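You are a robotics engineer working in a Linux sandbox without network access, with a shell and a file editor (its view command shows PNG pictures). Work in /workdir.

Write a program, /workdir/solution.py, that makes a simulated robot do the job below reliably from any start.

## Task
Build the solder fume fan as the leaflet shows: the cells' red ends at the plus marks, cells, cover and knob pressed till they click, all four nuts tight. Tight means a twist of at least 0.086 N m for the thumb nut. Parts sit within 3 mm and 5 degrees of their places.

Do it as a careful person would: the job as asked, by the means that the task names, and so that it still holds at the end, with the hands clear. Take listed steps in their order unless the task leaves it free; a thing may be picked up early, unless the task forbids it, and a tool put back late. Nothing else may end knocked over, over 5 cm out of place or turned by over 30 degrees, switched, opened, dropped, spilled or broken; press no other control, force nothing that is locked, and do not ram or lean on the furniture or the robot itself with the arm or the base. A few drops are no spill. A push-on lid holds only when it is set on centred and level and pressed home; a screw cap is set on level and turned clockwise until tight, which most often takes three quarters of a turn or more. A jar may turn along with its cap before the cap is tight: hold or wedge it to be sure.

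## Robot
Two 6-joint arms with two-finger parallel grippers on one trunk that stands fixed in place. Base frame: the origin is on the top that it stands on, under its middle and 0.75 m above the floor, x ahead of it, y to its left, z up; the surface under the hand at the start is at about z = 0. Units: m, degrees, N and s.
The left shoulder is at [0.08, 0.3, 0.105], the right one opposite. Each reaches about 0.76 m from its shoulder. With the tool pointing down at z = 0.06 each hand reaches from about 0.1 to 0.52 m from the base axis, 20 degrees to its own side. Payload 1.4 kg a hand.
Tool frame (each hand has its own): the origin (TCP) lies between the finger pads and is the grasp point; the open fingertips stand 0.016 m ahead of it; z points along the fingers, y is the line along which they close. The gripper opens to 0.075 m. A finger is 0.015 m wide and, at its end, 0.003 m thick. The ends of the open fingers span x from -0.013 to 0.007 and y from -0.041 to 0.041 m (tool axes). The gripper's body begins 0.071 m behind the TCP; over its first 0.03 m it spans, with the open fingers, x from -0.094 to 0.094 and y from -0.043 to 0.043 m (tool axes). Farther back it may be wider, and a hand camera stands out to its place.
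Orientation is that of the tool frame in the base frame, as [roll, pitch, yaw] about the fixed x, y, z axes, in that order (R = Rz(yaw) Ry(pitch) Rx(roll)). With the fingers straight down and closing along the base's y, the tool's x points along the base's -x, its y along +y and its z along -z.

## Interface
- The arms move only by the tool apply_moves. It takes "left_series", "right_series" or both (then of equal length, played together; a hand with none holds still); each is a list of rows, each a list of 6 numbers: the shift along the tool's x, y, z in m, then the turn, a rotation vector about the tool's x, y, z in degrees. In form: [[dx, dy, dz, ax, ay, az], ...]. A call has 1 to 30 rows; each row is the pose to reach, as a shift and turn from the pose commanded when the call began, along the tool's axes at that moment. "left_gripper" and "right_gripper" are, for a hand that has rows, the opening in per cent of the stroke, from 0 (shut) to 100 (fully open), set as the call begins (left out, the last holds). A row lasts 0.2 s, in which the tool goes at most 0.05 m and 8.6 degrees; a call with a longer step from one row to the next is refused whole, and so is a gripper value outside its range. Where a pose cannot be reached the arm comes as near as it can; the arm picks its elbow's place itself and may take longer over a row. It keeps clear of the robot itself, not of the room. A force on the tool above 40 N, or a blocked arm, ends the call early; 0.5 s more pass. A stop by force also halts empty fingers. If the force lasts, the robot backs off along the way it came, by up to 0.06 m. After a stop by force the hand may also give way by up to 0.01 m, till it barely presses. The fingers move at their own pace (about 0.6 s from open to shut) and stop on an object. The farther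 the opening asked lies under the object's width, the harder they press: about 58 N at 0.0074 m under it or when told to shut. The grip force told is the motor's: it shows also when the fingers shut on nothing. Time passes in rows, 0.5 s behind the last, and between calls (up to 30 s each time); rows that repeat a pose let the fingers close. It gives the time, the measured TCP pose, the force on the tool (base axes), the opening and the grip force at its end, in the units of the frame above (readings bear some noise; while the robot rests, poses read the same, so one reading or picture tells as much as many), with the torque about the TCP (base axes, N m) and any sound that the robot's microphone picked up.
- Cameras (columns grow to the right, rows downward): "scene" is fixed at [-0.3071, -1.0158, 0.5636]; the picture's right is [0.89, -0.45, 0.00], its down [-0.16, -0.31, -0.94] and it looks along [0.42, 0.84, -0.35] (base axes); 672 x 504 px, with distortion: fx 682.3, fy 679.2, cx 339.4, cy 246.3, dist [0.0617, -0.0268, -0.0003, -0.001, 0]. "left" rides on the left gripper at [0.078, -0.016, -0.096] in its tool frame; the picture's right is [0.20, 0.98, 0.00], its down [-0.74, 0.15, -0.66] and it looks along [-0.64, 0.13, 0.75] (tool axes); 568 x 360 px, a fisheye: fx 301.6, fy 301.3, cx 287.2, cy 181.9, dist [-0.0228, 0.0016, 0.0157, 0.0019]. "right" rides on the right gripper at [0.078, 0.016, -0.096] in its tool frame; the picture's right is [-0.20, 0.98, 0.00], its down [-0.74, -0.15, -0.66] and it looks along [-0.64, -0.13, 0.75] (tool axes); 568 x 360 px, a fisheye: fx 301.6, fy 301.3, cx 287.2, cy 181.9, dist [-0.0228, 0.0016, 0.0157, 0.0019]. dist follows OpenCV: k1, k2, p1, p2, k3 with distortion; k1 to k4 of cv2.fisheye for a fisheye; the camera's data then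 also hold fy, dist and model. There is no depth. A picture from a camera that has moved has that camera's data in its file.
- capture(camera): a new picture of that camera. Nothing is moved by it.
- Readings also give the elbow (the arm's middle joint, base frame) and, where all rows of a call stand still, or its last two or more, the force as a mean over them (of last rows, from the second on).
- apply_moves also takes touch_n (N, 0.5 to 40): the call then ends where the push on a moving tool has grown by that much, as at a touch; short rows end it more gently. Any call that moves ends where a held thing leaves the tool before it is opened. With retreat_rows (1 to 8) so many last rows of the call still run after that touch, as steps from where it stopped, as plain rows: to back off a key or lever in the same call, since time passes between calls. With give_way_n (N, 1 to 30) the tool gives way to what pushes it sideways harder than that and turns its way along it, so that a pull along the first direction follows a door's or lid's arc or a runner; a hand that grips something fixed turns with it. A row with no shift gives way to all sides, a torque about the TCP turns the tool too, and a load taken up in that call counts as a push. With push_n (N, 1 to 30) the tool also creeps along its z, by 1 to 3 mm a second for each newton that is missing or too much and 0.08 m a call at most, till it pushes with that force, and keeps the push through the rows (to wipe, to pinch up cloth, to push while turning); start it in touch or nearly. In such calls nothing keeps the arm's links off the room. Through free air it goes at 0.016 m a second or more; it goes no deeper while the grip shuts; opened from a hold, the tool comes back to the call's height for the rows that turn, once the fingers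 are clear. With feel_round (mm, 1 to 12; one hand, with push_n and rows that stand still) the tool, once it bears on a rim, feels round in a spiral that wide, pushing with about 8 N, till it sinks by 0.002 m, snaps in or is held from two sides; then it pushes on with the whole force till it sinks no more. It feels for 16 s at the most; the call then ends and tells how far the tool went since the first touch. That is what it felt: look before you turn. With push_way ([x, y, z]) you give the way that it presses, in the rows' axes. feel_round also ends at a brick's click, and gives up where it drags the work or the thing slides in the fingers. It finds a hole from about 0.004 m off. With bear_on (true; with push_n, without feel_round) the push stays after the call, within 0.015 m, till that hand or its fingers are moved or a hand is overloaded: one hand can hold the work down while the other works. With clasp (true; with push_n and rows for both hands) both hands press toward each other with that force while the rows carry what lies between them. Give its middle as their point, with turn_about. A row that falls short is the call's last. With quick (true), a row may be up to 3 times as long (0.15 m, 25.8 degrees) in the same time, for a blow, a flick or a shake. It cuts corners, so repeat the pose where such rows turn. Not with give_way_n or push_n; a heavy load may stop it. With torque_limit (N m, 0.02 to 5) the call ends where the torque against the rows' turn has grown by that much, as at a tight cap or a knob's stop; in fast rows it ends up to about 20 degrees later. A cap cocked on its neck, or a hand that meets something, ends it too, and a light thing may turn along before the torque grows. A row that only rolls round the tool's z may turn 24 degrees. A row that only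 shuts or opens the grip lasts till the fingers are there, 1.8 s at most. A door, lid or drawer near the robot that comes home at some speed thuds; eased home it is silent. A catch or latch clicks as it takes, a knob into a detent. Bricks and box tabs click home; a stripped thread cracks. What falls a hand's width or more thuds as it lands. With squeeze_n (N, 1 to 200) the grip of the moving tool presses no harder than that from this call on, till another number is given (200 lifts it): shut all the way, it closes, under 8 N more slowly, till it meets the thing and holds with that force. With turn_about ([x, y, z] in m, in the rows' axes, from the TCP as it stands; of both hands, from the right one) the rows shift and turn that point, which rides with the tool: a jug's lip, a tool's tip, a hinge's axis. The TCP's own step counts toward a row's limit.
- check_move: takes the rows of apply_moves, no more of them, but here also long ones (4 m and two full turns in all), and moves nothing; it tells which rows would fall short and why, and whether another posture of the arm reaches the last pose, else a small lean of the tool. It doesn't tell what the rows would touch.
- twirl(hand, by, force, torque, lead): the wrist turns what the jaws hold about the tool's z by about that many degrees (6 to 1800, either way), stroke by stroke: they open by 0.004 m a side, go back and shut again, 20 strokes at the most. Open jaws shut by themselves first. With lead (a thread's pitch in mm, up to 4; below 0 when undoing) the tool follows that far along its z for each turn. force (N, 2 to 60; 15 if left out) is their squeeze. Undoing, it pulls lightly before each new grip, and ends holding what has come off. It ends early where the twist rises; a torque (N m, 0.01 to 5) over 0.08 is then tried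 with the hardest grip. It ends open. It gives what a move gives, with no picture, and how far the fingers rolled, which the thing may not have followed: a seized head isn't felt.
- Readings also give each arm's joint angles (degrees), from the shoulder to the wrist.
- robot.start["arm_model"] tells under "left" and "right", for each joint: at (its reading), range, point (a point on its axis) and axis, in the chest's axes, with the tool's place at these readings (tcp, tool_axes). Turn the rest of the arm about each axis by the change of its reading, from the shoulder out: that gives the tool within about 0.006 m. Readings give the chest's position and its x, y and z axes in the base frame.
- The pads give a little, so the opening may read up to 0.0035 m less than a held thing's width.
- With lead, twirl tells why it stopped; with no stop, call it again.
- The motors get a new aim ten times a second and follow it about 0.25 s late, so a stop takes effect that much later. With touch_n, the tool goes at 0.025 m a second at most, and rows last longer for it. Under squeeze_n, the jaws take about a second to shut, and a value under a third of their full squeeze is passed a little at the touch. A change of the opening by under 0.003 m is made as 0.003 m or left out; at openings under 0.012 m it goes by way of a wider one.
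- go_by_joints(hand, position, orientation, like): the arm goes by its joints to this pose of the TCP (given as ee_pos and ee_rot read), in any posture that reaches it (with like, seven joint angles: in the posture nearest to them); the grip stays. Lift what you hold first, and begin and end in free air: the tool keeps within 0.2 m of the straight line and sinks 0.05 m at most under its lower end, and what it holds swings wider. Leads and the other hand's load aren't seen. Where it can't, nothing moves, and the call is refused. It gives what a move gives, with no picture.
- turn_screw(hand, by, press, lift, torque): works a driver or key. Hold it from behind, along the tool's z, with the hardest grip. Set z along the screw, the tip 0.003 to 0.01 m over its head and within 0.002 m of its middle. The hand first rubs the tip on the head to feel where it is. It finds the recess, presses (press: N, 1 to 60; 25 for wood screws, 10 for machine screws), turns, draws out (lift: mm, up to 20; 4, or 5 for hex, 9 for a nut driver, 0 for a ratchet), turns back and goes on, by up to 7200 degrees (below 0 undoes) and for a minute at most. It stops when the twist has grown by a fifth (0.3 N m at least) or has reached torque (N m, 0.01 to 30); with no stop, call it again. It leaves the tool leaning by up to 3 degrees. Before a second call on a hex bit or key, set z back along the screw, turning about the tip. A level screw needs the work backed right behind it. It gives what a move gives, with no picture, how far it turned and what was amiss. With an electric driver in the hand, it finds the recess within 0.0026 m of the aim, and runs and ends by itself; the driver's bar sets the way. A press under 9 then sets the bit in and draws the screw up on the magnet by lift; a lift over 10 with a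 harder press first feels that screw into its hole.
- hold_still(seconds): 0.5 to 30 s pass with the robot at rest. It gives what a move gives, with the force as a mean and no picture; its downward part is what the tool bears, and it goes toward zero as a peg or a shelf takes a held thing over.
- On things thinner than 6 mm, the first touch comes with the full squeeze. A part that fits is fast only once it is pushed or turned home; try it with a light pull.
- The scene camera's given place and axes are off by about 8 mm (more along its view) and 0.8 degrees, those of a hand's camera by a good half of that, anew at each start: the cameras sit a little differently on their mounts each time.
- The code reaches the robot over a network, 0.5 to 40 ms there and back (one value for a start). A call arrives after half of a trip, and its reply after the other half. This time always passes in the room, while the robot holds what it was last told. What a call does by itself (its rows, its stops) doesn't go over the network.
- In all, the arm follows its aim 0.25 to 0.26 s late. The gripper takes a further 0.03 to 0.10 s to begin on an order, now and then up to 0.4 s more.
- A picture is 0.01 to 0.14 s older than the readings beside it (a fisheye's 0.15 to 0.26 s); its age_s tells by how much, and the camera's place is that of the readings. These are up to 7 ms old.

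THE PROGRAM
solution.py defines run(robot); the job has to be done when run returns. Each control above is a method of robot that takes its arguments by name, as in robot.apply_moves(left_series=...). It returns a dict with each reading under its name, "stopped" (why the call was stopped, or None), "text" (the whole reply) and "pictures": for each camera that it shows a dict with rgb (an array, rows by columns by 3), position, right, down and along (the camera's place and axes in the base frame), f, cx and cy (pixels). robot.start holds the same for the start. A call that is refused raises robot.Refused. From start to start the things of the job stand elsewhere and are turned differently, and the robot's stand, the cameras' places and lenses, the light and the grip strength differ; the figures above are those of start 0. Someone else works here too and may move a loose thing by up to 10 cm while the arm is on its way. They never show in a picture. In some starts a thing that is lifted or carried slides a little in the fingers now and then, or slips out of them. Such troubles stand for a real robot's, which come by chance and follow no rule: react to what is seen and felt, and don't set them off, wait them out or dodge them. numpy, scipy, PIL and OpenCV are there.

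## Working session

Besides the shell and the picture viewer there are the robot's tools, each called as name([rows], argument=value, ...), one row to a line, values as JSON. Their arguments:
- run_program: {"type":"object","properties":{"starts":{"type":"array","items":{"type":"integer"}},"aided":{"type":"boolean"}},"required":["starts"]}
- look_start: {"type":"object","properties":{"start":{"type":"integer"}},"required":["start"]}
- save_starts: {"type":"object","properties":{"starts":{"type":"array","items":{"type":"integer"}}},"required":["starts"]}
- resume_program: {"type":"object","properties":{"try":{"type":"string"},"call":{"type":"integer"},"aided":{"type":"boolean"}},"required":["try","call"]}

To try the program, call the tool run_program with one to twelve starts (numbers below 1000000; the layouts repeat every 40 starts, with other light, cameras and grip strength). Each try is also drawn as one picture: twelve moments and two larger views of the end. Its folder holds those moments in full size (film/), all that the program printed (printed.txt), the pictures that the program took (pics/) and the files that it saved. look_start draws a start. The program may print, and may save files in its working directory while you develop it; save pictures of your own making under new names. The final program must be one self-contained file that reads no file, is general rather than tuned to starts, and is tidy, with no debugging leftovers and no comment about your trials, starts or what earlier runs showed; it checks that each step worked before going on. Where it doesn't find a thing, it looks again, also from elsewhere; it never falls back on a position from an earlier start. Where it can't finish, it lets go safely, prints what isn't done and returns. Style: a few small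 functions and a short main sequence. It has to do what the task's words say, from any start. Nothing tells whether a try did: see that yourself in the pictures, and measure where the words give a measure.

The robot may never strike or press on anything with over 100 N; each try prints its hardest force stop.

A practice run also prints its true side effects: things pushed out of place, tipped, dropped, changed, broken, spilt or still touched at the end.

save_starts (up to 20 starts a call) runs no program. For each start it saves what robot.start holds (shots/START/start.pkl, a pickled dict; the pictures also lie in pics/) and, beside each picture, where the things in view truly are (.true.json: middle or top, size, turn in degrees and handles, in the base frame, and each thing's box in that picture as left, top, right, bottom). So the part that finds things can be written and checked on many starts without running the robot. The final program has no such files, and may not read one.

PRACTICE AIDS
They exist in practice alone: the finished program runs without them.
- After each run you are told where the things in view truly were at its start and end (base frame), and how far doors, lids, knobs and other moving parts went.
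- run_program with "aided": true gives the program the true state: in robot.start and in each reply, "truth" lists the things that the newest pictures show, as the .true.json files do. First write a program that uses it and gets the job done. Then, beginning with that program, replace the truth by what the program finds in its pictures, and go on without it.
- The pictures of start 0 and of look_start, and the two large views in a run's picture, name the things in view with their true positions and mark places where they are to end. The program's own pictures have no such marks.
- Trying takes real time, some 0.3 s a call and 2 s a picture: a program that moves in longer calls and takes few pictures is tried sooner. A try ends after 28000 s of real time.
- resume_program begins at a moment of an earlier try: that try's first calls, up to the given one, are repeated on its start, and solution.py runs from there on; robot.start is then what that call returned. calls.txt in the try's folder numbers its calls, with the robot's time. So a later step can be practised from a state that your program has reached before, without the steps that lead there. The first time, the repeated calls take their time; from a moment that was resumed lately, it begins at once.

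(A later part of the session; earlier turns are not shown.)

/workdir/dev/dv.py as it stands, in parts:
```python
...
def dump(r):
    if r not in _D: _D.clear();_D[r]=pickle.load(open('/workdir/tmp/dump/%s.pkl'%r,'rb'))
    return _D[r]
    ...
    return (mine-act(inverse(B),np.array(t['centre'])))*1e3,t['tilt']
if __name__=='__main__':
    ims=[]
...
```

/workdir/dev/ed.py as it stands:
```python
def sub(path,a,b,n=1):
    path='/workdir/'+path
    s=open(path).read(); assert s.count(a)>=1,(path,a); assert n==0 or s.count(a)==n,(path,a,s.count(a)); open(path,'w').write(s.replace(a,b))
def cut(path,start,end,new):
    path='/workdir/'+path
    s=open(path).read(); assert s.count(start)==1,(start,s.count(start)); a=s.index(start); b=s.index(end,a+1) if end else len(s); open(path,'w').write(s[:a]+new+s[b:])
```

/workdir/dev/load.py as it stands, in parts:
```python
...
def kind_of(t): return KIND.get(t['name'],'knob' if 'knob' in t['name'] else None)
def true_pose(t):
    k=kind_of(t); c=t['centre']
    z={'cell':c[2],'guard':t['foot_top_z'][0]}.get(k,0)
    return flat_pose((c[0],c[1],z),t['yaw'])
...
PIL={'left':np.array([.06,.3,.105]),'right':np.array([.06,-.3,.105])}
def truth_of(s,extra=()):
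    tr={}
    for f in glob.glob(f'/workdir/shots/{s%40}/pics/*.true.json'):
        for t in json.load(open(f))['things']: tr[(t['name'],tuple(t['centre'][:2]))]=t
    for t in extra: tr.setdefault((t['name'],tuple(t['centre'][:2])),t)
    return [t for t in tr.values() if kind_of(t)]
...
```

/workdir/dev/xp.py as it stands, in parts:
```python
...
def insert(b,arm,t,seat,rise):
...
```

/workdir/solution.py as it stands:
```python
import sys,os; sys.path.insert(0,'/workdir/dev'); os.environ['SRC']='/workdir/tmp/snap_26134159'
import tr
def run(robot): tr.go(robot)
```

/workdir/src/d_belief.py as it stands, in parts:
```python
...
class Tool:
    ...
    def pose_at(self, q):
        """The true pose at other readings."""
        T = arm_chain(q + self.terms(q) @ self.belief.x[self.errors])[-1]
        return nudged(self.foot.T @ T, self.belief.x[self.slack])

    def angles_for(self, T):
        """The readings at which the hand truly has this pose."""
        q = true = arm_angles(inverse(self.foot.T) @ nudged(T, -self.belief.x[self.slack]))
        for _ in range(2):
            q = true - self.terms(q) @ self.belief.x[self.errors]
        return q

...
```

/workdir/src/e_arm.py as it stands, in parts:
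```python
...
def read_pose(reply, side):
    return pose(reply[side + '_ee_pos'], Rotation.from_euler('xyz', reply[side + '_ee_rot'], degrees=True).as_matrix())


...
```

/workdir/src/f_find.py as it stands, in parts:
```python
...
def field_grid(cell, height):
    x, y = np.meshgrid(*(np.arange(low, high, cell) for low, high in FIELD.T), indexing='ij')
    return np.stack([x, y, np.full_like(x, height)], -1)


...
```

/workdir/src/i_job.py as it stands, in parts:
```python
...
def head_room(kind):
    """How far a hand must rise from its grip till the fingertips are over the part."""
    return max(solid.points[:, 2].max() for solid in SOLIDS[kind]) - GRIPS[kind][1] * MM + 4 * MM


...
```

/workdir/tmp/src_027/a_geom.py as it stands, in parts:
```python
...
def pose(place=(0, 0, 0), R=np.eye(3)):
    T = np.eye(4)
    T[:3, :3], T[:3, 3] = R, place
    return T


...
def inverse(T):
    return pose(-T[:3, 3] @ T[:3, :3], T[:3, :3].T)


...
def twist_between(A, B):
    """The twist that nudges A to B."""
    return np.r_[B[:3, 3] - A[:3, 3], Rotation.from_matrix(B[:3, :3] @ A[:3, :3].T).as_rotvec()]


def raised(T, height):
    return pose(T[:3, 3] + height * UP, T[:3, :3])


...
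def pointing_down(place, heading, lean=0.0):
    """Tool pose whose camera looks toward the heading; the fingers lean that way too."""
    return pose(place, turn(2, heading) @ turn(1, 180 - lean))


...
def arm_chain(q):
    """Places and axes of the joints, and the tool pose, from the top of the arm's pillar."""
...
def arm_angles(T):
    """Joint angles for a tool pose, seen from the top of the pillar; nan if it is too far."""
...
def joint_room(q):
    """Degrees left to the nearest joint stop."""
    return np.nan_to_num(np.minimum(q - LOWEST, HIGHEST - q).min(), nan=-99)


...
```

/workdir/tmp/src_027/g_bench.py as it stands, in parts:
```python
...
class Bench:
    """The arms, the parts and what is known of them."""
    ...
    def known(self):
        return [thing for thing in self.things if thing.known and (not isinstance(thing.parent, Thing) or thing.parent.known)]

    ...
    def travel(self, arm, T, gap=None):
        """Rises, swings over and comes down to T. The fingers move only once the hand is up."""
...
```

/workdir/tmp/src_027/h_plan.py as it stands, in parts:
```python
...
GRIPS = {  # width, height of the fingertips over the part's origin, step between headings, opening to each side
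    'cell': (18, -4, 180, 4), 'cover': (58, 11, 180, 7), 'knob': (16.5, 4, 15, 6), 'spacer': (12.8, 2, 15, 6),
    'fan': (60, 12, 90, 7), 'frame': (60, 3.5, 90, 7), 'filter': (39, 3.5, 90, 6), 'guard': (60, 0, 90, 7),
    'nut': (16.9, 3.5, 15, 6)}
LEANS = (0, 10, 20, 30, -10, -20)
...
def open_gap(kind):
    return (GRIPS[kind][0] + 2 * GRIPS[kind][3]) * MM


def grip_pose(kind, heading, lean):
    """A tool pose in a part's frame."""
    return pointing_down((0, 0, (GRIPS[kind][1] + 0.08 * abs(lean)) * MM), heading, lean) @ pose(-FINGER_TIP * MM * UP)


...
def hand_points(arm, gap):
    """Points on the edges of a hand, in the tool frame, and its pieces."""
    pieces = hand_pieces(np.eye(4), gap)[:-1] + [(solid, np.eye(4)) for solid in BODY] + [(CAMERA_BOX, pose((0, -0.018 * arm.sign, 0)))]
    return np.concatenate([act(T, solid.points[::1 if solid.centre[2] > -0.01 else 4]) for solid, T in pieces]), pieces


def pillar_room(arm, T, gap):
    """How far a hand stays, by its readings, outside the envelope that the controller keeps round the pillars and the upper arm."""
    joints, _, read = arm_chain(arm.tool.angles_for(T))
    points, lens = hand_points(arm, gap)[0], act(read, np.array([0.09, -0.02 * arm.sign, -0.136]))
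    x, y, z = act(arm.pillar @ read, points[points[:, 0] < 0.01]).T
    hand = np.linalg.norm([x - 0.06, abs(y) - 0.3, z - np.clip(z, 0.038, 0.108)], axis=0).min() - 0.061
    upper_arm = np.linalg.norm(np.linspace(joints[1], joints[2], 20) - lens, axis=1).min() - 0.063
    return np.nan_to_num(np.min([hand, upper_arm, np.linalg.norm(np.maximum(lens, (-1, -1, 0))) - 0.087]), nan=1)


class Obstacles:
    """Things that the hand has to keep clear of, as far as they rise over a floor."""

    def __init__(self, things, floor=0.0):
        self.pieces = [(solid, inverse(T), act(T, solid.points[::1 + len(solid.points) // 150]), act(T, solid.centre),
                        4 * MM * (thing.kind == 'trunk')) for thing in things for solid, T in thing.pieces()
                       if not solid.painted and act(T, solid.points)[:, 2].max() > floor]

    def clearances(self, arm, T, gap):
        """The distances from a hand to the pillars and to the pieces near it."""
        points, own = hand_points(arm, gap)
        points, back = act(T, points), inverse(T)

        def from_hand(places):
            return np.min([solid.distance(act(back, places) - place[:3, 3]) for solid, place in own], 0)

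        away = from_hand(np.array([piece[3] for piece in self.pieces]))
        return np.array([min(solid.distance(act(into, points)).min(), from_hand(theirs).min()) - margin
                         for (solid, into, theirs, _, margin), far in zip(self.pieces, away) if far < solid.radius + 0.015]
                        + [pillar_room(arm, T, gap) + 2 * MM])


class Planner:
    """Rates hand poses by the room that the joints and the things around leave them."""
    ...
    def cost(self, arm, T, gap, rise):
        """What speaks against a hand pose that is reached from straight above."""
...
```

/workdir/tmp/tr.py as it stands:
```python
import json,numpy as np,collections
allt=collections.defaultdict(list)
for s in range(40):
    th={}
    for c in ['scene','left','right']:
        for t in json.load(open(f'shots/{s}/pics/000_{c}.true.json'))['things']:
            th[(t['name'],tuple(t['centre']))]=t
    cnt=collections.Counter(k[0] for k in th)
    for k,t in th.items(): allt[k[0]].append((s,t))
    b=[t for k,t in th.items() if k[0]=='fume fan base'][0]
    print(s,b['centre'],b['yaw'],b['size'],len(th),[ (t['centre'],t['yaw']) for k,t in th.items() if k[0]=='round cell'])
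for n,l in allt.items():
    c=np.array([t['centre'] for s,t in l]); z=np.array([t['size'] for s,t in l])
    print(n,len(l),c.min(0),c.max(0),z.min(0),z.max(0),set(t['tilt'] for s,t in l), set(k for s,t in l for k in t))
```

```bash
cd /workdir && cat > tmp/q1.py <<'E'
import sys;sys.path.insert(0,'/workdir/dev')
from load import *
for r in sorted(glob.glob('/workdir/runs/027_*')):
    L=pickle.load(open(r+'/calls.pkl','rb'))
    for i,l in enumerate(L):
        if l[1]!='apply_moves': continue
        s='left' if 'left_series' in l[2] else 'right';o=l[3];k=[k for k in o if 'reach' in k]
        if k:
            T=read_pose(o,s);q=arm_angles(inverse(pose(PIL[s]))@T)
            print(r[-7:],l[0],len(l[2][s+'_series']),(T[:3,3]*1e3).round(),q.round(),'gap %.0f'%(o[s+'_finger_gap']*1e3),(k[0]+str(o[k[0]]))[:200] if '15' not in r or l[0]<275 else (k[0])[:60])
E
python tmp/q1.py; cat dev/t_pil.py | head -40
```

```text
start15 271 12 [  91. -187.   78.] [ 61. -28. 136.  71.   2. -32.] gap 25 right hand out of reach, approached as far as the arm canrow 9 (row 9: the arm would meet the robot's body; short by 0.01 m and 0.0 degrees)
start15 272 18 [  90. -191.   77.] [ 60. -29. 137.  71.   2. -31.] gap 25 right hand out of reach, approached as far as the arm canrow 15 (row 15: the arm would meet the robot's body; short by 0.011 m and 0.0 degrees)
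start15 273 16 [  91. -190.   78.] [ 60. -29. 137.  71.   2. -32.] gap 25 right hand out of reach, approached as far as the arm canrow 13 (row 13: the arm would meet the robot's body; short by 0.01 m and 0.0 degrees)
start15 275 23 [  85. -189.   78.] [ 90. -30. 137.  72.   2.  44.] gap 25 right hand out of reach, approached as far as the arm can
start15 277 10 [  89. -192.   76.] [ 88. -31. 138.  72.   2.  46.] gap 25 right hand out of reach, approached as far as the arm can
start15 278 30 [  87. -201.   94.] [ 80. -30. 133.  76.   2.  20.] gap 25 right hand out of reach, approached as far as the arm can
start15 280 29 [  92. -186.   77.] [ 51. -36. 140.  74.   2. -68.] gap 25 right hand out of reach, approached as far as the arm can
start15 282 12 [  92. -189.   78.] [ 50. -36. 140.  74.   2. -66.] gap 25 right hand out of reach, approached as far as the arm can
start15 284 9 [  91. -189.   78.] [ 51. -36. 140.  74.   2. -66.] gap 25 right hand out of reach, approached as far as the arm can
start15 287 7 [  85. -190.   78.] [ 97. -37. 140.  75.   1.  67.] gap 25 right hand out of reach, approached as far as the arm can
start15 289 28 [  88. -191.   77.] [ 94. -36. 140.  75.   2.  70.] gap 25 right hand out of reach, approached as far as the arm can
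start15 290 30 [  98. -214.   96.] [ 73. -34. 134.  77.   2.  22.] gap 25 right hand out of reach, approached as far as the arm can
start15 292 24 [  92. -188.   78.] [ 56. -30. 137.  72.   2. -43.] gap 25 right hand out of reach, approached as far as the arm can
start15 293 30 [ 112. -212.  108.] [ 57. -30. 130.  78.   2.   2.] gap 25 right hand out of reach, approached as far as the arm can
start15 294 27 [  90. -187.   77.] [ 57. -30. 138.  71.   2. -43.] gap 25 right hand out of reach, approached as far as the arm can
start15 296 11 [  92. -190.   75.] [ 61. -17. 133.  73.   5. -16.] gap 25 right hand out of reach, approached as far as the arm can
start15 297 16 [  92. -190.   75.] [ 61. -17. 133.  73.   5. -17.] gap 25 right hand out of reach, approached as far as the arm can
start15 298 15 [  91. -185.   74.] [ 62. -16. 132.  72.   5. -18.] gap 25 right hand out of reach, approached as far as the arm can
_start5 254 21 [71.  2. 69.] [  75.   -0.  121.   55.   10. -110.] gap 24 right hand out of reach, approached as far as the arm canrow 19 (row 19: the arm would meet the robot's body; short by 0.007 m and 0.0 degrees)
_start5 256 5 [68.  3. 66.] [  75.    0.  121.   55.   10. -110.] gap 24 right hand out of reach, approached as far as the arm canrow 3 (row 3: the arm would meet the robot's body; short by 0.007 m and 0.0 degrees)
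_start5 260 5 [70.  3. 54.] [  75.    1.  123.   52.    9. -110.] gap 24 right hand out of reach, approached as far as the arm canrow 1 (row 1: the arm would meet the robot's body; short by 0.004 m and 0.0 degrees)
from load import *
ims=[]
for s in (0,15,23):
    p=pickle.load(open(f'/workdir/shots/{s}/start.pkl','rb'))['pictures']['scene']
    R=np.array([p['right'],p['down'],p['along']]);K=np.array([[p['f'],0,p['cx']],[0,p['fy'],p['cy']],[0,0,1]])
    pr=lambda P:cv2.projectPoints((np.array(P,float)-p['position'])@R.T,np.zeros(3),np.zeros(3),K,np.array(p['dist'],float))[0][:,0]
    c=pr([(.06,-.3,.1)])[0].astype(int);sc=3;x0,y0=c[0]-85,max(c[1]-130,0)
    im=(255*np.clip(p['rgb'][:,:,::-1]/200,0,1)**.55).astype(np.uint8)
    im=cv2.resize(im[y0:y0+250,x0:x0+170],None,fx=sc,fy=sc,interpolation=cv2.INTER_CUBIC)
    a=np.linspace(0,2*np.pi,30)
    for z in (0,.05,.1,.15):
        for uv in pr(np.c_[.06+.035*np.cos(a),-.3+.035*np.sin(a),0*a+z]): cv2.circle(im,tuple(((uv-(x0,y0))*sc).astype(int).tolist()),1,(0,255,0),-1)
    ims.append(im)
tile(ims,3)
```

```bash
cd /workdir && cat dev/t_probe.py | head -60; ls runs/02[2-6]_*/ ; cat runs/026_start0/solution.py | head -60
```

```text
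from load import *
import re,collections
L=pickle.load(open('/workdir/runs/025_start0/probe.pkl','rb'))
b=Bench(FakeRobot);b.trunk.put(None,pose(),np.zeros(6));O=Obstacles([b.trunk])
rows=collections.defaultdict(list)
for P,side,lean,h,q,txt in L:
    T=pose((*P,0)[:3])@grip_pose('spacer',h,lean);c=O.clearances(T,.024).min()*1e3+4
    if 'every row' in txt: s='OK'
    else:
        why='b' if "robot's body" in txt else 'o' if 'other arm' in txt else 'j' if 'joint' in txt else 's' if 'itself' in txt else '?'
        s=why+'%d'%(1e3*float(re.search(r'short by ([\d.]+) m',txt).group(1)))+('*' if not txt.split('short: ')[1].startswith('row 4') else '')
        if why in '?s': ex=txt
    rows[(P,side[0],lean)].append('%d:%s(%d)'%(h,s,min(c,99)))
for k,v in rows.items(): print(k,' '.join(v))

runs/022_start0/:
calls.pkl
calls.txt
film
film.png
notes.txt
pics
printed.txt
solution.py

runs/023_start0/:
calls.pkl
calls.txt
film
film.png
notes.txt
pics
printed.txt
solution.py

runs/024_start0/:
calls.txt
film
film.png
pics
printed.txt
probe.pkl
solution.py

runs/025_start0/:
calls.txt
film
film.png
pics
printed.txt
probe.pkl
solution.py

runs/026_start0/:
calls.txt
film
film.png
pics
printed.txt
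probe.pkl
solution.py
import sys; sys.path.insert(0,'/workdir/dev')
from load import *
def run(robot):
    b=Bench(robot);out=[];b.trunk.put(None,pose(),np.zeros(6));rng=np.random.default_rng(0)
    for arm in b.arms: b.travel(arm,pointing_down((.29,.3*arm.sign,.12),0),gap=.024)
    arm=b.arms[1]
    def probe(T):
            q=arm_angles(inverse(arm.pillar)@T)
            if joint_room(q)<1.5: return
            d=T[:3,3]*(1,1,0)-(.06,-.3,0);r=np.linalg.norm(d);d/=r
            A=pose(T[:3,3]+max(.23-r,.01)*d,T[:3,:3]);qa=np.clip(arm_angles(inverse(arm.pillar)@A),LOWEST+2,HIGHEST-2)
            if np.isnan(qa).any(): qa=q
            Ts=[arm_chain(arm.aim+(qa-arm.aim)*s)[-1] for s in (.33,.66,1)]+[arm_chain(q)[-1]]
            S=inverse(arm_chain(arm.aim)[-1]);rows=[]
            for E in Ts:
                t=twist_between(np.eye(4),S@E);rows.append([*map(float,t[:3]),*map(float,np.degrees(t[3:]))])
            try: r=robot.check_move(**{arm.side+'_series':rows});txt=r['text']
            except robot.Refused as e: txt='REFUSED '+str(e)
            out.append((T,q,txt))
    while len(out)<420:
        pan=rng.uniform(-30,90);r=rng.uniform(.06,.15)
        probe(pointing_down((.06+r*np.cos(np.radians(pan)),-.3+r*np.sin(np.radians(pan)),rng.uniform(.03,.15)),pan+rng.normal()*45,rng.choice([-20,-10,0,0,10])))
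    pickle.dump(out,open('probe.pkl','wb'))
```

```bash
cd /workdir && cat > solution.py <<'E'
import sys; sys.path.insert(0,'/workdir/dev')
from load import *
def run(robot):
    b=Bench(robot);out=[];b.trunk.put(None,pose(),np.zeros(6))
    for arm in b.arms: b.travel(arm,pointing_down((.29,.3*arm.sign,.12),0),gap=.024)
    arm=b.arms[1]
    def probe(x,y,dh,lean):
            pan=np.degrees(np.arctan2(y+.3,x-.06));T=pointing_down((x,y,.022),pan+dh,lean)
            q=arm_angles(inverse(arm.pillar)@T)
            if joint_room(q)<1.5: out.append((x,y,dh,lean,T,q,'JOINT'));return
            d=T[:3,3]*(1,1,0)-(.06,-.3,0);r=np.linalg.norm(d);d/=r
            A=pose(T[:3,3]+max(.2-r,.01)*d+.1*UP,T[:3,:3]);qa=np.clip(arm_angles(inverse(arm.pillar)@A),LOWEST+2,HIGHEST-2)
            Ts=[arm_chain(arm.aim+(qa-arm.aim)*s)[-1] for s in (.33,.66,1)]+[inverse(arm.pillar)@raised(T,z) for z in (.08,.06,.04,.02,0)]
            S=inverse(arm_chain(arm.aim)[-1]);rows=[]
            for E in Ts:
                t=twist_between(np.eye(4),S@E);rows.append([*map(float,t[:3]),*map(float,np.degrees(t[3:]))])
            try: r=robot.check_move(**{arm.side+'_series':rows});txt=r['text']
            except robot.Refused as e: txt='REFUSED '+str(e)
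            out.append((x,y,dh,lean,T,q,txt))
    for x in np.arange(0,.17,.02):
        for y in np.arange(-.30,-.09,.02):
            if np.hypot(x-.06,y+.3)>.06:
                for dh,lean in ((0,0),(60,0),(0,-20)): probe(x,y,dh,lean)
    pickle.dump(out,open('probe.pkl','wb'))
E
```

```text
(no output)
```

run_program(starts=[0])

```text
start 0: the program ran to its end; ended at 15 s after 241 calls; force stops 0; side effects: none; picture: runs/028_start0/film.png
truly, at the start (base frame, m): fume fan base middle [0.19, -0.067, 0.037], turned -170.0 degrees; rubber spacer middle [0.224, 0.082, 0.005], turned 175.0 degrees; rubber spacer middle [0.174, 0.088, 0.005], turned 149.0 degrees; rubber spacer middle [0.181, 0.051, 0.005], turned 111.0 degrees; rubber spacer middle [0.32, -0.083, 0.005], turned 92.0 degrees; square fan middle [0.465, 0.112, 0.013], turned -55.0 degrees; filter frame middle [0.471, -0.158, 0.006], turned -156.0 degrees; carbon filter middle [0.042, -0.099, 0.005], turned -76.0 degrees; fan guard middle [0.368, 0.022, 0.016], turned -92.0 degrees; round cell middle [0.352, 0.121, 0.014], turned -92.0 degrees; round cell middle [0.39, 0.12, 0.014], turned 88.0 degrees; thumb nut middle [0.135, 0.119, 0.006], turned 124.0 degrees; thumb nut middle [0.123, 0.021, 0.006], turned -149.0 degrees; thumb nut middle [0.195, 0.136, 0.006], turned -33.0 degrees; thumb nut middle [0.273, 0.154, 0.006], turned 137.0 degrees; cell cover middle [0.34, -0.17, 0.012], turned -139.0 degrees
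truly, at the end (base frame, m): fume fan base middle [0.19, -0.067, 0.037], turned -170.0 degrees; rubber spacer middle [0.224, 0.082, 0.005], turned 175.0 degrees; rubber spacer middle [0.174, 0.088, 0.005], turned 149.0 degrees; rubber spacer middle [0.181, 0.051, 0.005], turned 111.0 degrees; rubber spacer middle [0.32, -0.083, 0.005], turned 92.0 degrees; square fan middle [0.465, 0.112, 0.013], turned -55.0 degrees; filter frame middle [0.471, -0.158, 0.006], turned -156.0 degrees; carbon filter middle [0.042, -0.099, 0.005], turned -76.0 degrees; fan guard middle [0.368, 0.022, 0.016], turned -92.0 degrees; round cell middle [0.352, 0.121, 0.014], turned -92.0 degrees; round cell middle [0.39, 0.12, 0.014], turned 88.0 degrees; thumb nut middle [0.135, 0.119, 0.006], turned 124.0 degrees; thumb nut middle [0.123, 0.021, 0.006], turned -149.0 degrees; thumb nut middle [0.195, 0.136, 0.006], turned -33.0 degrees; thumb nut middle [0.273, 0.154, 0.006], turned 137.0 degrees; cell cover middle [0.34, -0.17, 0.012], turned -139.0 degrees
```

```bash
cd /workdir && cat > tmp/q2.py <<'E'
import sys;sys.path.insert(0,'/workdir/dev')
from load import *
import re
L=pickle.load(open('/workdir/runs/028_start0/probe.pkl','rb'))
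b=Bench(FakeRobot);arm=b.arms[1]
print([l[-1] for l in L if 'short' in l[-1]][5][:700])
for cfg in ((0,0),(60,0),(0,-20)):
    print(cfg,'(refused from row height / short at the end)')
    print('      ',' '.join('%7d'%round(x*1e3) for x in np.arange(0,.17,.02)))
    for y in np.arange(-.30,-.09,.02):
        row=[]
        for x in np.arange(0,.17,.02):
            l=[l for l in L if abs(l[0]-x)<1e-6 and abs(l[1]-y)<1e-6 and l[2:4]==cfg]
            if not l: row.append('');continue
            t=l[0][-1];T=l[0][4]
            m=min(pillar_room(arm,arm.tool.pose_at(arm_angles(inverse(arm.pillar)@raised(T,z))),.024) for z in (0,.02,.04,.06,.08))
            if t=='JOINT': s='J'
            elif 'every row' in t: s='ok'
            else:
                rs=re.findall(r'row (\d+)[^;]*; short by ([\d.]+) m',t);s='%s/%d'%(rs[0][0],1e3*float(rs[-1][1]))
            row.append(s+('*' if m<0 else ' '))
        print('%6d'%round(y*1e3),' '.join('%7s'%s for s in row))
E
python tmp/q2.py
```

```text
right hand would fall short: row 3, 4, 5, 6, 7, 8 (row 3: joint 6 at its end (1 is at the shoulder); short by 0.073 m and 149.0 degrees; another posture of the arm reaches the last pose)
(0, 0) (refused from row height / short at the end)
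             0      20      40      60      80     100     120     140     160
  -300                                                           4/24*    4/6*
  -280      J*                                           4/40*   4/22*    4/4*
  -260      J*                                           4/26*   4/11*   5/20*
  -240  3/104*   3/68*   3/15*   4/36*   4/37*   4/29*   4/16*   5/20*    5/5*
  -220   3/76*   3/42*   3/13*   4/17*   4/19*   4/14*    4/4*    5/8*   6/16*
  -200   3/56*   3/27*   3/10*   5/19*   5/19*   5/18*    5/6*   6/16*    6/4*
  -180   3/42*   3/15*    3/5*   6/19*   6/18*   6/18*   6/11*   7/20*   8/21*
  -160   3/30*   3/19*   7/21*   7/22*   7/19*   7/19*    7/6*     ok*     ok 
  -140   3/22    3/13      ok*     ok*     ok*     ok      ok      ok      ok 
  -120   3/15    3/12    8/18      ok      ok      ok      ok      ok      ok 
  -100   3/41    3/20    4/14     7/6      ok      ok      ok      ok      ok 
(60, 0) (refused from row height / short at the end)
             0      20      40      60      80     100     120     140     160
  -300                                                            4/6*   7/18 
  -280      J*                                           4/22*    4/4*    7/9 
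  -260      J*                                           4/12*    5/7*     ok 
  -240      J*      J*   3/46*   4/27*   4/23*   4/15*   5/20*   7/19      ok 
  -220      J    3/73*   3/31*    4/6*    4/4*   5/11*   6/12      ok      ok 
  -200   3/73    3/57    3/22    6/13    6/13    6/13    8/17      ok      ok 
  -180   3/73    3/46    3/15    6/13    6/13     7/9      ok      ok      ok 
  -160   3/61    3/37    3/11     8/5      ok      ok      ok      ok      ok 
  -140   3/53    3/31     3/8      ok      ok      ok      ok      ok      ok 
  -120   3/46    3/27     3/7    8/20      ok      ok      ok      ok      ok 
  -100   3/52    3/29    3/11     7/5     7/5      ok      ok      ok      ok 
(0, -20) (refused from row height / short at the end)
             0      20      40      60      80     100     120     140     160
  -300                                                            4/4*    6/6*
  -280      J*                                           4/23*   5/20*   7/22*
  -260      J*                                            4/7*    5/6*    7/9*
  -240  3/149*  3/109*   3/53*   4/17*   4/18*   4/10*   5/13*    6/6*   8/12*
  -220  3/120*   3/84*   3/38*   5/16*   5/19*    5/9*    6/8*   8/20*     ok 
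  -200  3/100*   3/67*   3/30*   6/13*   6/13*   6/12*    8/9*     ok      ok 
  -180   3/84    3/53    3/22     6/7*    6/7      ok      ok      ok      ok 
  -160   3/72    3/45    3/18      ok      ok      ok      ok      ok      ok 
  -140   3/62    3/38    3/14     8/9      ok      ok      ok      ok      ok 
  -120   3/53    3/33    3/12    6/14      ok      ok      ok      ok      ok 
  -100   3/51    3/31     3/8    6/14     8/8      ok      ok      ok      ok 
```

```bash
cd /workdir && cat > tmp/q3.py <<'E'
import sys;sys.path.insert(0,'/workdir/dev')
from load import *
for s in range(40):
    for t in truth_of(s):
        x,y=t['centre'][:2];r=np.hypot(x-.06,abs(y)-.3);r0=np.hypot(x,y)
        if r<.17 or r0<.095: print(s,kind_of(t),x,y,'pillar %.0f trunk %.0f'%(r*1e3,r0*1e3))
E
python tmp/q3.py
```

```text
1 nut 0.142 0.25 pillar 96 trunk 288
1 nut 0.134 0.185 pillar 137 trunk 228
2 filter 0.061 -0.164 pillar 136 trunk 175
2 nut 0.111 0.169 pillar 141 trunk 202
5 spacer 0.072 -0.003 pillar 297 trunk 72
7 spacer 0.101 -0.141 pillar 164 trunk 173
7 spacer 0.139 -0.201 pillar 127 trunk 244
8 spacer 0.086 0.026 pillar 275 trunk 90
8 nut 0.17 0.181 pillar 162 trunk 248
9 nut 0.189 0.21 pillar 157 trunk 283
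10 spacer 0.085 0.148 pillar 154 trunk 171
10 filter 0.003 0.164 pillar 147 trunk 164
10 nut 0.052 0.176 pillar 124 trunk 184
10 nut 0.104 0.19 pillar 118 trunk 217
10 nut 0.172 0.197 pillar 152 trunk 262
11 spacer 0.13 -0.206 pillar 117 trunk 244
11 filter 0.104 0.165 pillar 142 trunk 195
12 spacer 0.139 -0.242 pillar 98 trunk 279
12 nut 0.137 0.151 pillar 168 trunk 204
12 nut 0.188 0.2 pillar 162 trunk 274
13 spacer 0.104 -0.158 pillar 149 trunk 189
13 nut 0.154 0.197 pillar 139 trunk 250
14 nut 0.174 0.217 pillar 141 trunk 278
15 spacer 0.127 -0.289 pillar 68 trunk 316
15 spacer 0.165 -0.178 pillar 161 trunk 243
16 spacer 0.108 -0.162 pillar 146 trunk 195
16 nut 0.107 0.175 pillar 134 trunk 205
17 nut 0.19 0.196 pillar 166 trunk 273
17 nut 0.078 0.154 pillar 147 trunk 173
18 spacer 0.124 -0.171 pillar 144 trunk 211
18 nut 0.139 0.22 pillar 112 trunk 260
19 spacer 0.18 -0.244 pillar 132 trunk 303
21 spacer 0.066 -0.16 pillar 140 trunk 173
22 nut 0.079 0.167 pillar 134 trunk 185
23 spacer 0.084 0.033 pillar 268 trunk 90
23 spacer 0.122 0.148 pillar 164 trunk 192
23 nut 0.134 0.321 pillar 77 trunk 348
24 nut 0.136 0.229 pillar 104 trunk 266
25 nut 0.187 0.193 pillar 166 trunk 269
27 filter 0.101 -0.144 pillar 161 trunk 176
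27 nut 0.051 0.15 pillar 150 trunk 158
27 nut 0.169 0.196 pillar 151 trunk 259
27 nut 0.118 0.187 pillar 127 trunk 221
28 spacer 0.119 -0.142 pillar 169 trunk 185
28 nut 0.153 0.19 pillar 144 trunk 244
28 nut 0.188 0.256 pillar 135 trunk 318
31 spacer 0.117 -0.23 pillar 90 trunk 258
31 nut 0.126 0.234 pillar 93 trunk 266
32 spacer 0.2 -0.232 pillar 156 trunk 306
32 nut 0.086 0.134 pillar 168 trunk 159
33 filter 0.162 -0.193 pillar 148 trunk 252
33 nut 0.128 0.213 pillar 110 trunk 249
34 spacer 0.185 -0.214 pillar 152 trunk 283
35 spacer 0.13 0.157 pillar 159 trunk 204
35 nut 0.145 0.269 pillar 90 trunk 306
35 nut 0.18 0.207 pillar 152 trunk 274
36 spacer 0.144 0.165 pillar 159 trunk 219
36 nut 0.097 0.158 pillar 147 trunk 185
37 nut 0.108 0.22 pillar 93 trunk 245
38 spacer 0.07 -0.046 pillar 254 trunk 84
39 nut 0.131 0.149 pillar 167 trunk 198
39 nut 0.143 0.248 pillar 98 trunk 286
39 nut 0.133 0.213 pillar 114 trunk 251
```

```bash
cd /workdir && cat > tmp/q4.py <<'E'
import sys;sys.path.insert(0,'/workdir/dev')
from load import *
import re
L=pickle.load(open('/workdir/runs/028_start0/probe.pkl','rb'))
b=Bench(FakeRobot);arm=b.arms[1];pts=hand_points(arm,.024)[0]
def terms(T):
    q=arm_angles(inverse(arm.pillar)@T);joints,_,read=arm_chain(q);lens=act(read,np.array([0.09,0.02,-0.136]))
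    P=act(T,pts[pts[:,0]<.01]);x,y,z=P.T
    hand=np.linalg.norm([x-.06,abs(y)-.3,z-np.clip(z,.038,.108)],axis=0).min()-.061
    up=np.linalg.norm(np.linspace(joints[1],joints[2],20)-lens,axis=1).min()-.063
    top=np.linalg.norm(np.maximum(lens,(-1,-1,0)))-.087
    d=np.linalg.norm(np.maximum([abs(x-.06)-.036,abs(abs(y)-.3)-.1,z-.045],0),axis=0);k=d.argmin()
    return np.array([hand,up,top,d[k]])*1e3,P[k]*1e3,pts[pts[:,0]<.01][k]*1e3
Z={4:.08,5:.06,6:.04,7:.02,8:0}
for x,y,dh,lean,T,q,t in L:
    if t=='JOINT' or 'row 3:' in t or np.hypot(x,y)<.15: continue
    if 'every row' in t:
        m=np.min([terms(raised(T,z))[0] for z in Z.values()],0)
        if m[:3].min()<-1 or m[3]<16: print('OK  ',round(x*1e3),round(y*1e3),dh,lean,m.round())
        continue
    r,s=re.findall(r'row (\d+)[^;]*; short by ([\d.]+) m',t)[0];r=int(r);s=float(s)
    if r>4:
        a,P,p=terms(raised(T,Z[r]+s))
        if a[:3].min()>3 or a[:3].min()<-4: print('edge',round(x*1e3),round(y*1e3),dh,lean,'z%.0f'%(22+(Z[r]+s)*1e3),a.round(),P.round(),p.round())
E
python tmp/q4.py
```

```text
edge 60 -200 60 0 z75 [ 7. 31. 44. 15.] [  48. -208.   60.] [-6. 13. 15.]
edge 60 -180 0 0 z81 [53. -5. 31. 25.] [  46. -186.   66.] [ 7. 14. 15.]
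edge 60 -180 60 0 z75 [26. 41. 51. 16.] [  57. -196.   60.] [ 5. 15. 15.]
edge 60 -180 0 -20 z69 [49.  8. 62. 15.] [  74. -191.   57.] [  7. -14.  15.]
edge 60 -160 60 0 z27 [40. 39. 31. 17.] [  52. -186.   54.] [  6.  26. -27.]
OK   60 -140 0 0 [92. -1.  3. 54.]
edge 60 -140 0 -20 z31 [90. 26. 63. 49.] [  74. -151.   19.] [  7. -14.  15.]
edge 80 -200 60 0 z75 [ 9. 32. 45. 15.] [  67. -206.   60.] [-6. 13. 15.]
edge 80 -180 0 0 z80 [55. -5. 30. 23.] [  93. -189.   65.] [  7. -14.  15.]
edge 80 -180 60 0 z75 [27. 42. 52. 16.] [  76. -195.   60.] [ 7. 14. 15.]
edge 80 -180 0 -20 z69 [50.  9. 63. 14.] [  92. -193.   57.] [  7. -14.  15.]
edge 100 -220 60 0 z93 [ 4. 31. 57. 33.] [  86. -222.   78.] [-6. 13. 15.]
edge 100 -200 60 0 z75 [14. 35. 47. 15.] [  86. -203.   60.] [-6. 13. 15.]
edge 100 -180 60 0 z51 [27. 37. 37.  4.] [  92. -196.   46.] [ 6. 17.  5.]
OK   100 -180 0 -20 [55.  3. 31. 13.]
edge 120 -220 60 0 z74 [ 6. 30. 44. 16.] [ 104. -222.   59.] [-5. 15. 15.]
edge 120 -200 60 0 z39 [17. 29. 25.  5.] [  99. -200.   49.] [-10.  19. -10.]
OK   120 -180 60 0 [34. 34. 25.  7.]
edge 140 -240 60 0 z61 [ 4. 26. 33. 28.] [ 123. -231.   52.] [-11.  16.   9.]
edge 160 -300 60 0 z60 [ 3. 26. 33. 47.] [ 143. -297.   52.] [ 6. 16.  8.]
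edge 160 -280 60 0 z51 [ 4. 24. 27. 46.] [ 141. -280.   51.] [ 6. 18. -0.]
```

```bash
cd /workdir && cat > tmp/e2.py <<'E'
import sys;sys.path.insert(0,'/workdir/dev')
from ed import *
cut('src/h_plan.py',"def pillar_room","class Obstacles",'''def pillar_room(arm, T, gap):
    """How far a hand stays, by its readings, outside the envelope that the controller keeps round a pillar, its foot and the upper arm."""
    joints, _, read = arm_chain(arm.tool.angles_for(T))
    points, lens = hand_points(arm, gap)[0], act(read, np.array([0.09, -0.02 * arm.sign, -0.136]))
    x, y, z = (np.abs(act(arm.pillar @ read, points[points[:, 0] < 0.01])) - (0.06, 0.3, 0)).T
    pillar = np.linalg.norm([x, y, z - np.clip(z, 0.038, 0.108)], axis=0).min() - 0.061
    foot = np.linalg.norm(np.maximum([abs(x) - 0.036, abs(y) - 0.1, z - 0.052], 0), axis=0).min() - 0.009
    upper_arm = np.linalg.norm(np.linspace(joints[1], joints[2], 20) - lens, axis=1).min() - 0.063
    return np.nan_to_num(np.min([pillar, foot, upper_arm, np.linalg.norm(np.maximum(lens, (-1, -1, 0))) - 0.087]), nan=1)


''')
sub('src/h_plan.py',"(np.abs(act(arm.pillar @ read, points[points[:, 0] < 0.01])) - (0.06, 0.3, 0)).T","act(arm.pillar @ read, points[points[:, 0] < 0.01]).T\n    x, y = x - 0.06, abs(y) - 0.3")
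E
python tmp/e2.py; cat > dev/t_near.py <<'E'
from load import *
def bench_of(s,r=FakeRobot):
    b=Bench(r);b.trunk.put(None,pose(),np.zeros(6));b.clutter=np.zeros(field_grid(MAP_CELL,0).shape[:2],bool)
    for t in truth_of(s):
        th=[x for x in b.things if x.kind==kind_of(t) and not x.known]
        if th: th[0].put(None,true_pose(t),np.zeros(6))
    return b
def near(s):
    b=bench_of(s);out=[]
    for t in b.known():
        x,y=t.T[:2,3];r=np.hypot(x-.06,abs(y)-.3);r0=np.hypot(x,y)
        if t.kind!='trunk' and (r<.14 or r0<.095):
            p=Planner(b,t);o=[]
            for arm,lean,h in itertools.product(b.arms,LEANS,range(0,360,GRIPS[t.kind][2])):
                T=t.T@grip_pose(t.kind,h,lean);o.append((p.cost(arm,T,open_gap(t.kind),head_room(t.kind))+(lean/21)**2,arm.side,lean,h,T))
            o.sort(key=lambda a:a[0]);out.append((s,t.kind,t.T[:2,3],r,o[:6]))
    return out
if __name__=='__main__':
    import multiprocessing as mp
    with mp.Pool(2) as p: R=[x for r in p.map(near,range(40)) for x in r]
    pickle.dump(R,open('/workdir/tmp/near.pkl','wb'));b=Bench(FakeRobot);A={a.side:a for a in b.arms}
    for s,k,xy,r,o in R: print(s,k,(xy*1e3).round(),'r%.0f'%(r*1e3),' | '.join('%.1f %s l%d ro%.0f m%.0f'%(c,side[0],lean,A[side].tool.angles_for(T)[5],1e3*min(pillar_room(A[side],raised(T,z),open_gap(k)) for z in np.arange(0,.12,.01))) for c,side,lean,h,T in o[:3]))
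E
cd dev && python t_near.py
```

```text
1 nut [142. 250.] r96 0.5 l l-10 ro26 m17 | 0.7 l l-10 ro35 m7 | 0.7 l l0 ro33 m5
1 nut [134. 185.] r137 0.2 l l0 ro27 m28 | 0.2 l l0 ro38 m25 | 0.3 l l0 ro51 m20
2 filter [  61. -164.] r136 2.2 r l-20 ro-27 m3 | 4.6 r l-10 ro-32 m-1 | 6.5 r l0 ro30 m-0
5 spacer [72. -3.] r297 3.2 l l-20 ro101 m110 | 3.3 r l-10 ro-101 m114 | 3.6 l l-10 ro106 m112
7 spacer [ 139. -201.] r127 0.3 r l0 ro-23 m15 | 0.4 r l0 ro-35 m30 | 0.5 r l0 ro-47 m24
8 spacer [86. 26.] r275 0.6 r l-10 ro-6 m53 | 0.9 r l-10 ro-84 m127 | 0.9 l l0 ro37 m129
10 nut [ 52. 176.] r124 1.7 l l-10 ro20 m3 | 2.0 l l-10 ro10 m7 | 3.1 l l-20 ro16 m3
10 nut [104. 190.] r118 1.6 l l0 ro23 m2 | 1.9 l l-10 ro10 m5 | 2.0 l l-10 ro19 m2
11 spacer [ 130. -206.] r117 0.2 r l0 ro-31 m18 | 0.3 r l0 ro-42 m18 | 0.4 r l0 ro-54 m11
12 spacer [ 139. -242.] r98 0.5 r l0 ro-31 m10 | 0.5 r l-10 ro-25 m20 | 0.5 r l-10 ro-33 m11
13 nut [154. 197.] r139 0.2 l l0 ro26 m27 | 0.2 l l0 ro37 m43 | 0.3 l l0 ro-44 m17
15 spacer [ 127. -289.] r68 19.3 r l-20 ro-16 m-6 | 56.0 r l-20 ro-21 m-8 | 377.3 r l-20 ro-10 m-9
16 nut [107. 175.] r134 0.2 l l0 ro23 m11 | 0.4 l l-10 ro9 m12 | 0.5 l l-10 ro19 m10
18 nut [139. 220.] r112 0.2 l l0 ro32 m22 | 0.3 l l0 ro43 m15 | 0.4 l l-10 ro17 m16
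19 spacer [ 180. -244.] r132 0.2 r l0 ro-19 m11 | 0.2 r l0 ro-31 m33 | 0.3 r l0 ro-43 m37
22 nut [ 79. 167.] r134 0.4 l l-10 ro9 m12 | 0.5 l l-10 ro19 m11 | 0.7 l l0 ro22 m4
23 nut [134. 321.] r77 2.8 l l-20 ro20 m0 | 3.7 l l-20 ro14 m3 | 12.8 l l-20 ro26 m-3
23 spacer [84. 33.] r268 0.7 l l0 ro45 m125 | 0.8 r l-10 ro1 m46 | 0.8 l l-10 ro28 m106
24 nut [136. 229.] r104 0.3 l l0 ro38 m10 | 0.4 l l-10 ro22 m21 | 0.5 l l-10 ro31 m20
27 nut [118. 187.] r127 0.2 l l0 ro21 m13 | 0.2 l l0 ro33 m12 | 0.4 l l0 ro44 m8
28 nut [188. 256.] r135 0.2 l l0 ro18 m11 | 0.2 l l0 ro30 m32 | 0.3 l l0 ro-39 m14
31 nut [126. 234.] r93 0.6 l l-10 ro25 m15 | 0.9 l l-10 ro34 m5 | 1.1 l l-10 ro17 m7
31 spacer [ 117. -230.] r90 0.9 r l-10 ro-30 m5 | 1.6 r l-20 ro-24 m5 | 1.6 r l-10 ro-21 m4
33 nut [128. 213.] r110 0.2 l l0 ro31 m16 | 0.3 l l0 ro42 m14 | 0.4 l l-10 ro25 m15
35 nut [145. 269.] r90 0.6 l l-10 ro27 m10 | 1.1 l l-20 ro22 m14 | 1.2 l l-20 ro15 m11
37 nut [108. 220.] r93 19.4 l l-10 ro36 m-4 | 21.7 l l-20 ro29 m-5 | 27.2 l l0 ro34 m-5
38 spacer [ 70. -46.] r254 1.4 l l-10 ro-4 m37 | 2.1 l l-10 ro-16 m32 | 2.5 r l-20 ro-97 m65
39 nut [143. 248.] r98 0.7 l l-10 ro37 m7 | 0.8 l l-10 ro20 m14 | 0.8 l l-10 ro28 m16
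39 nut [133. 213.] r114 0.6 l l0 ro36 m21 | 0.6 l l0 ro24 m12 | 0.7 l l-10 ro20 m18
```

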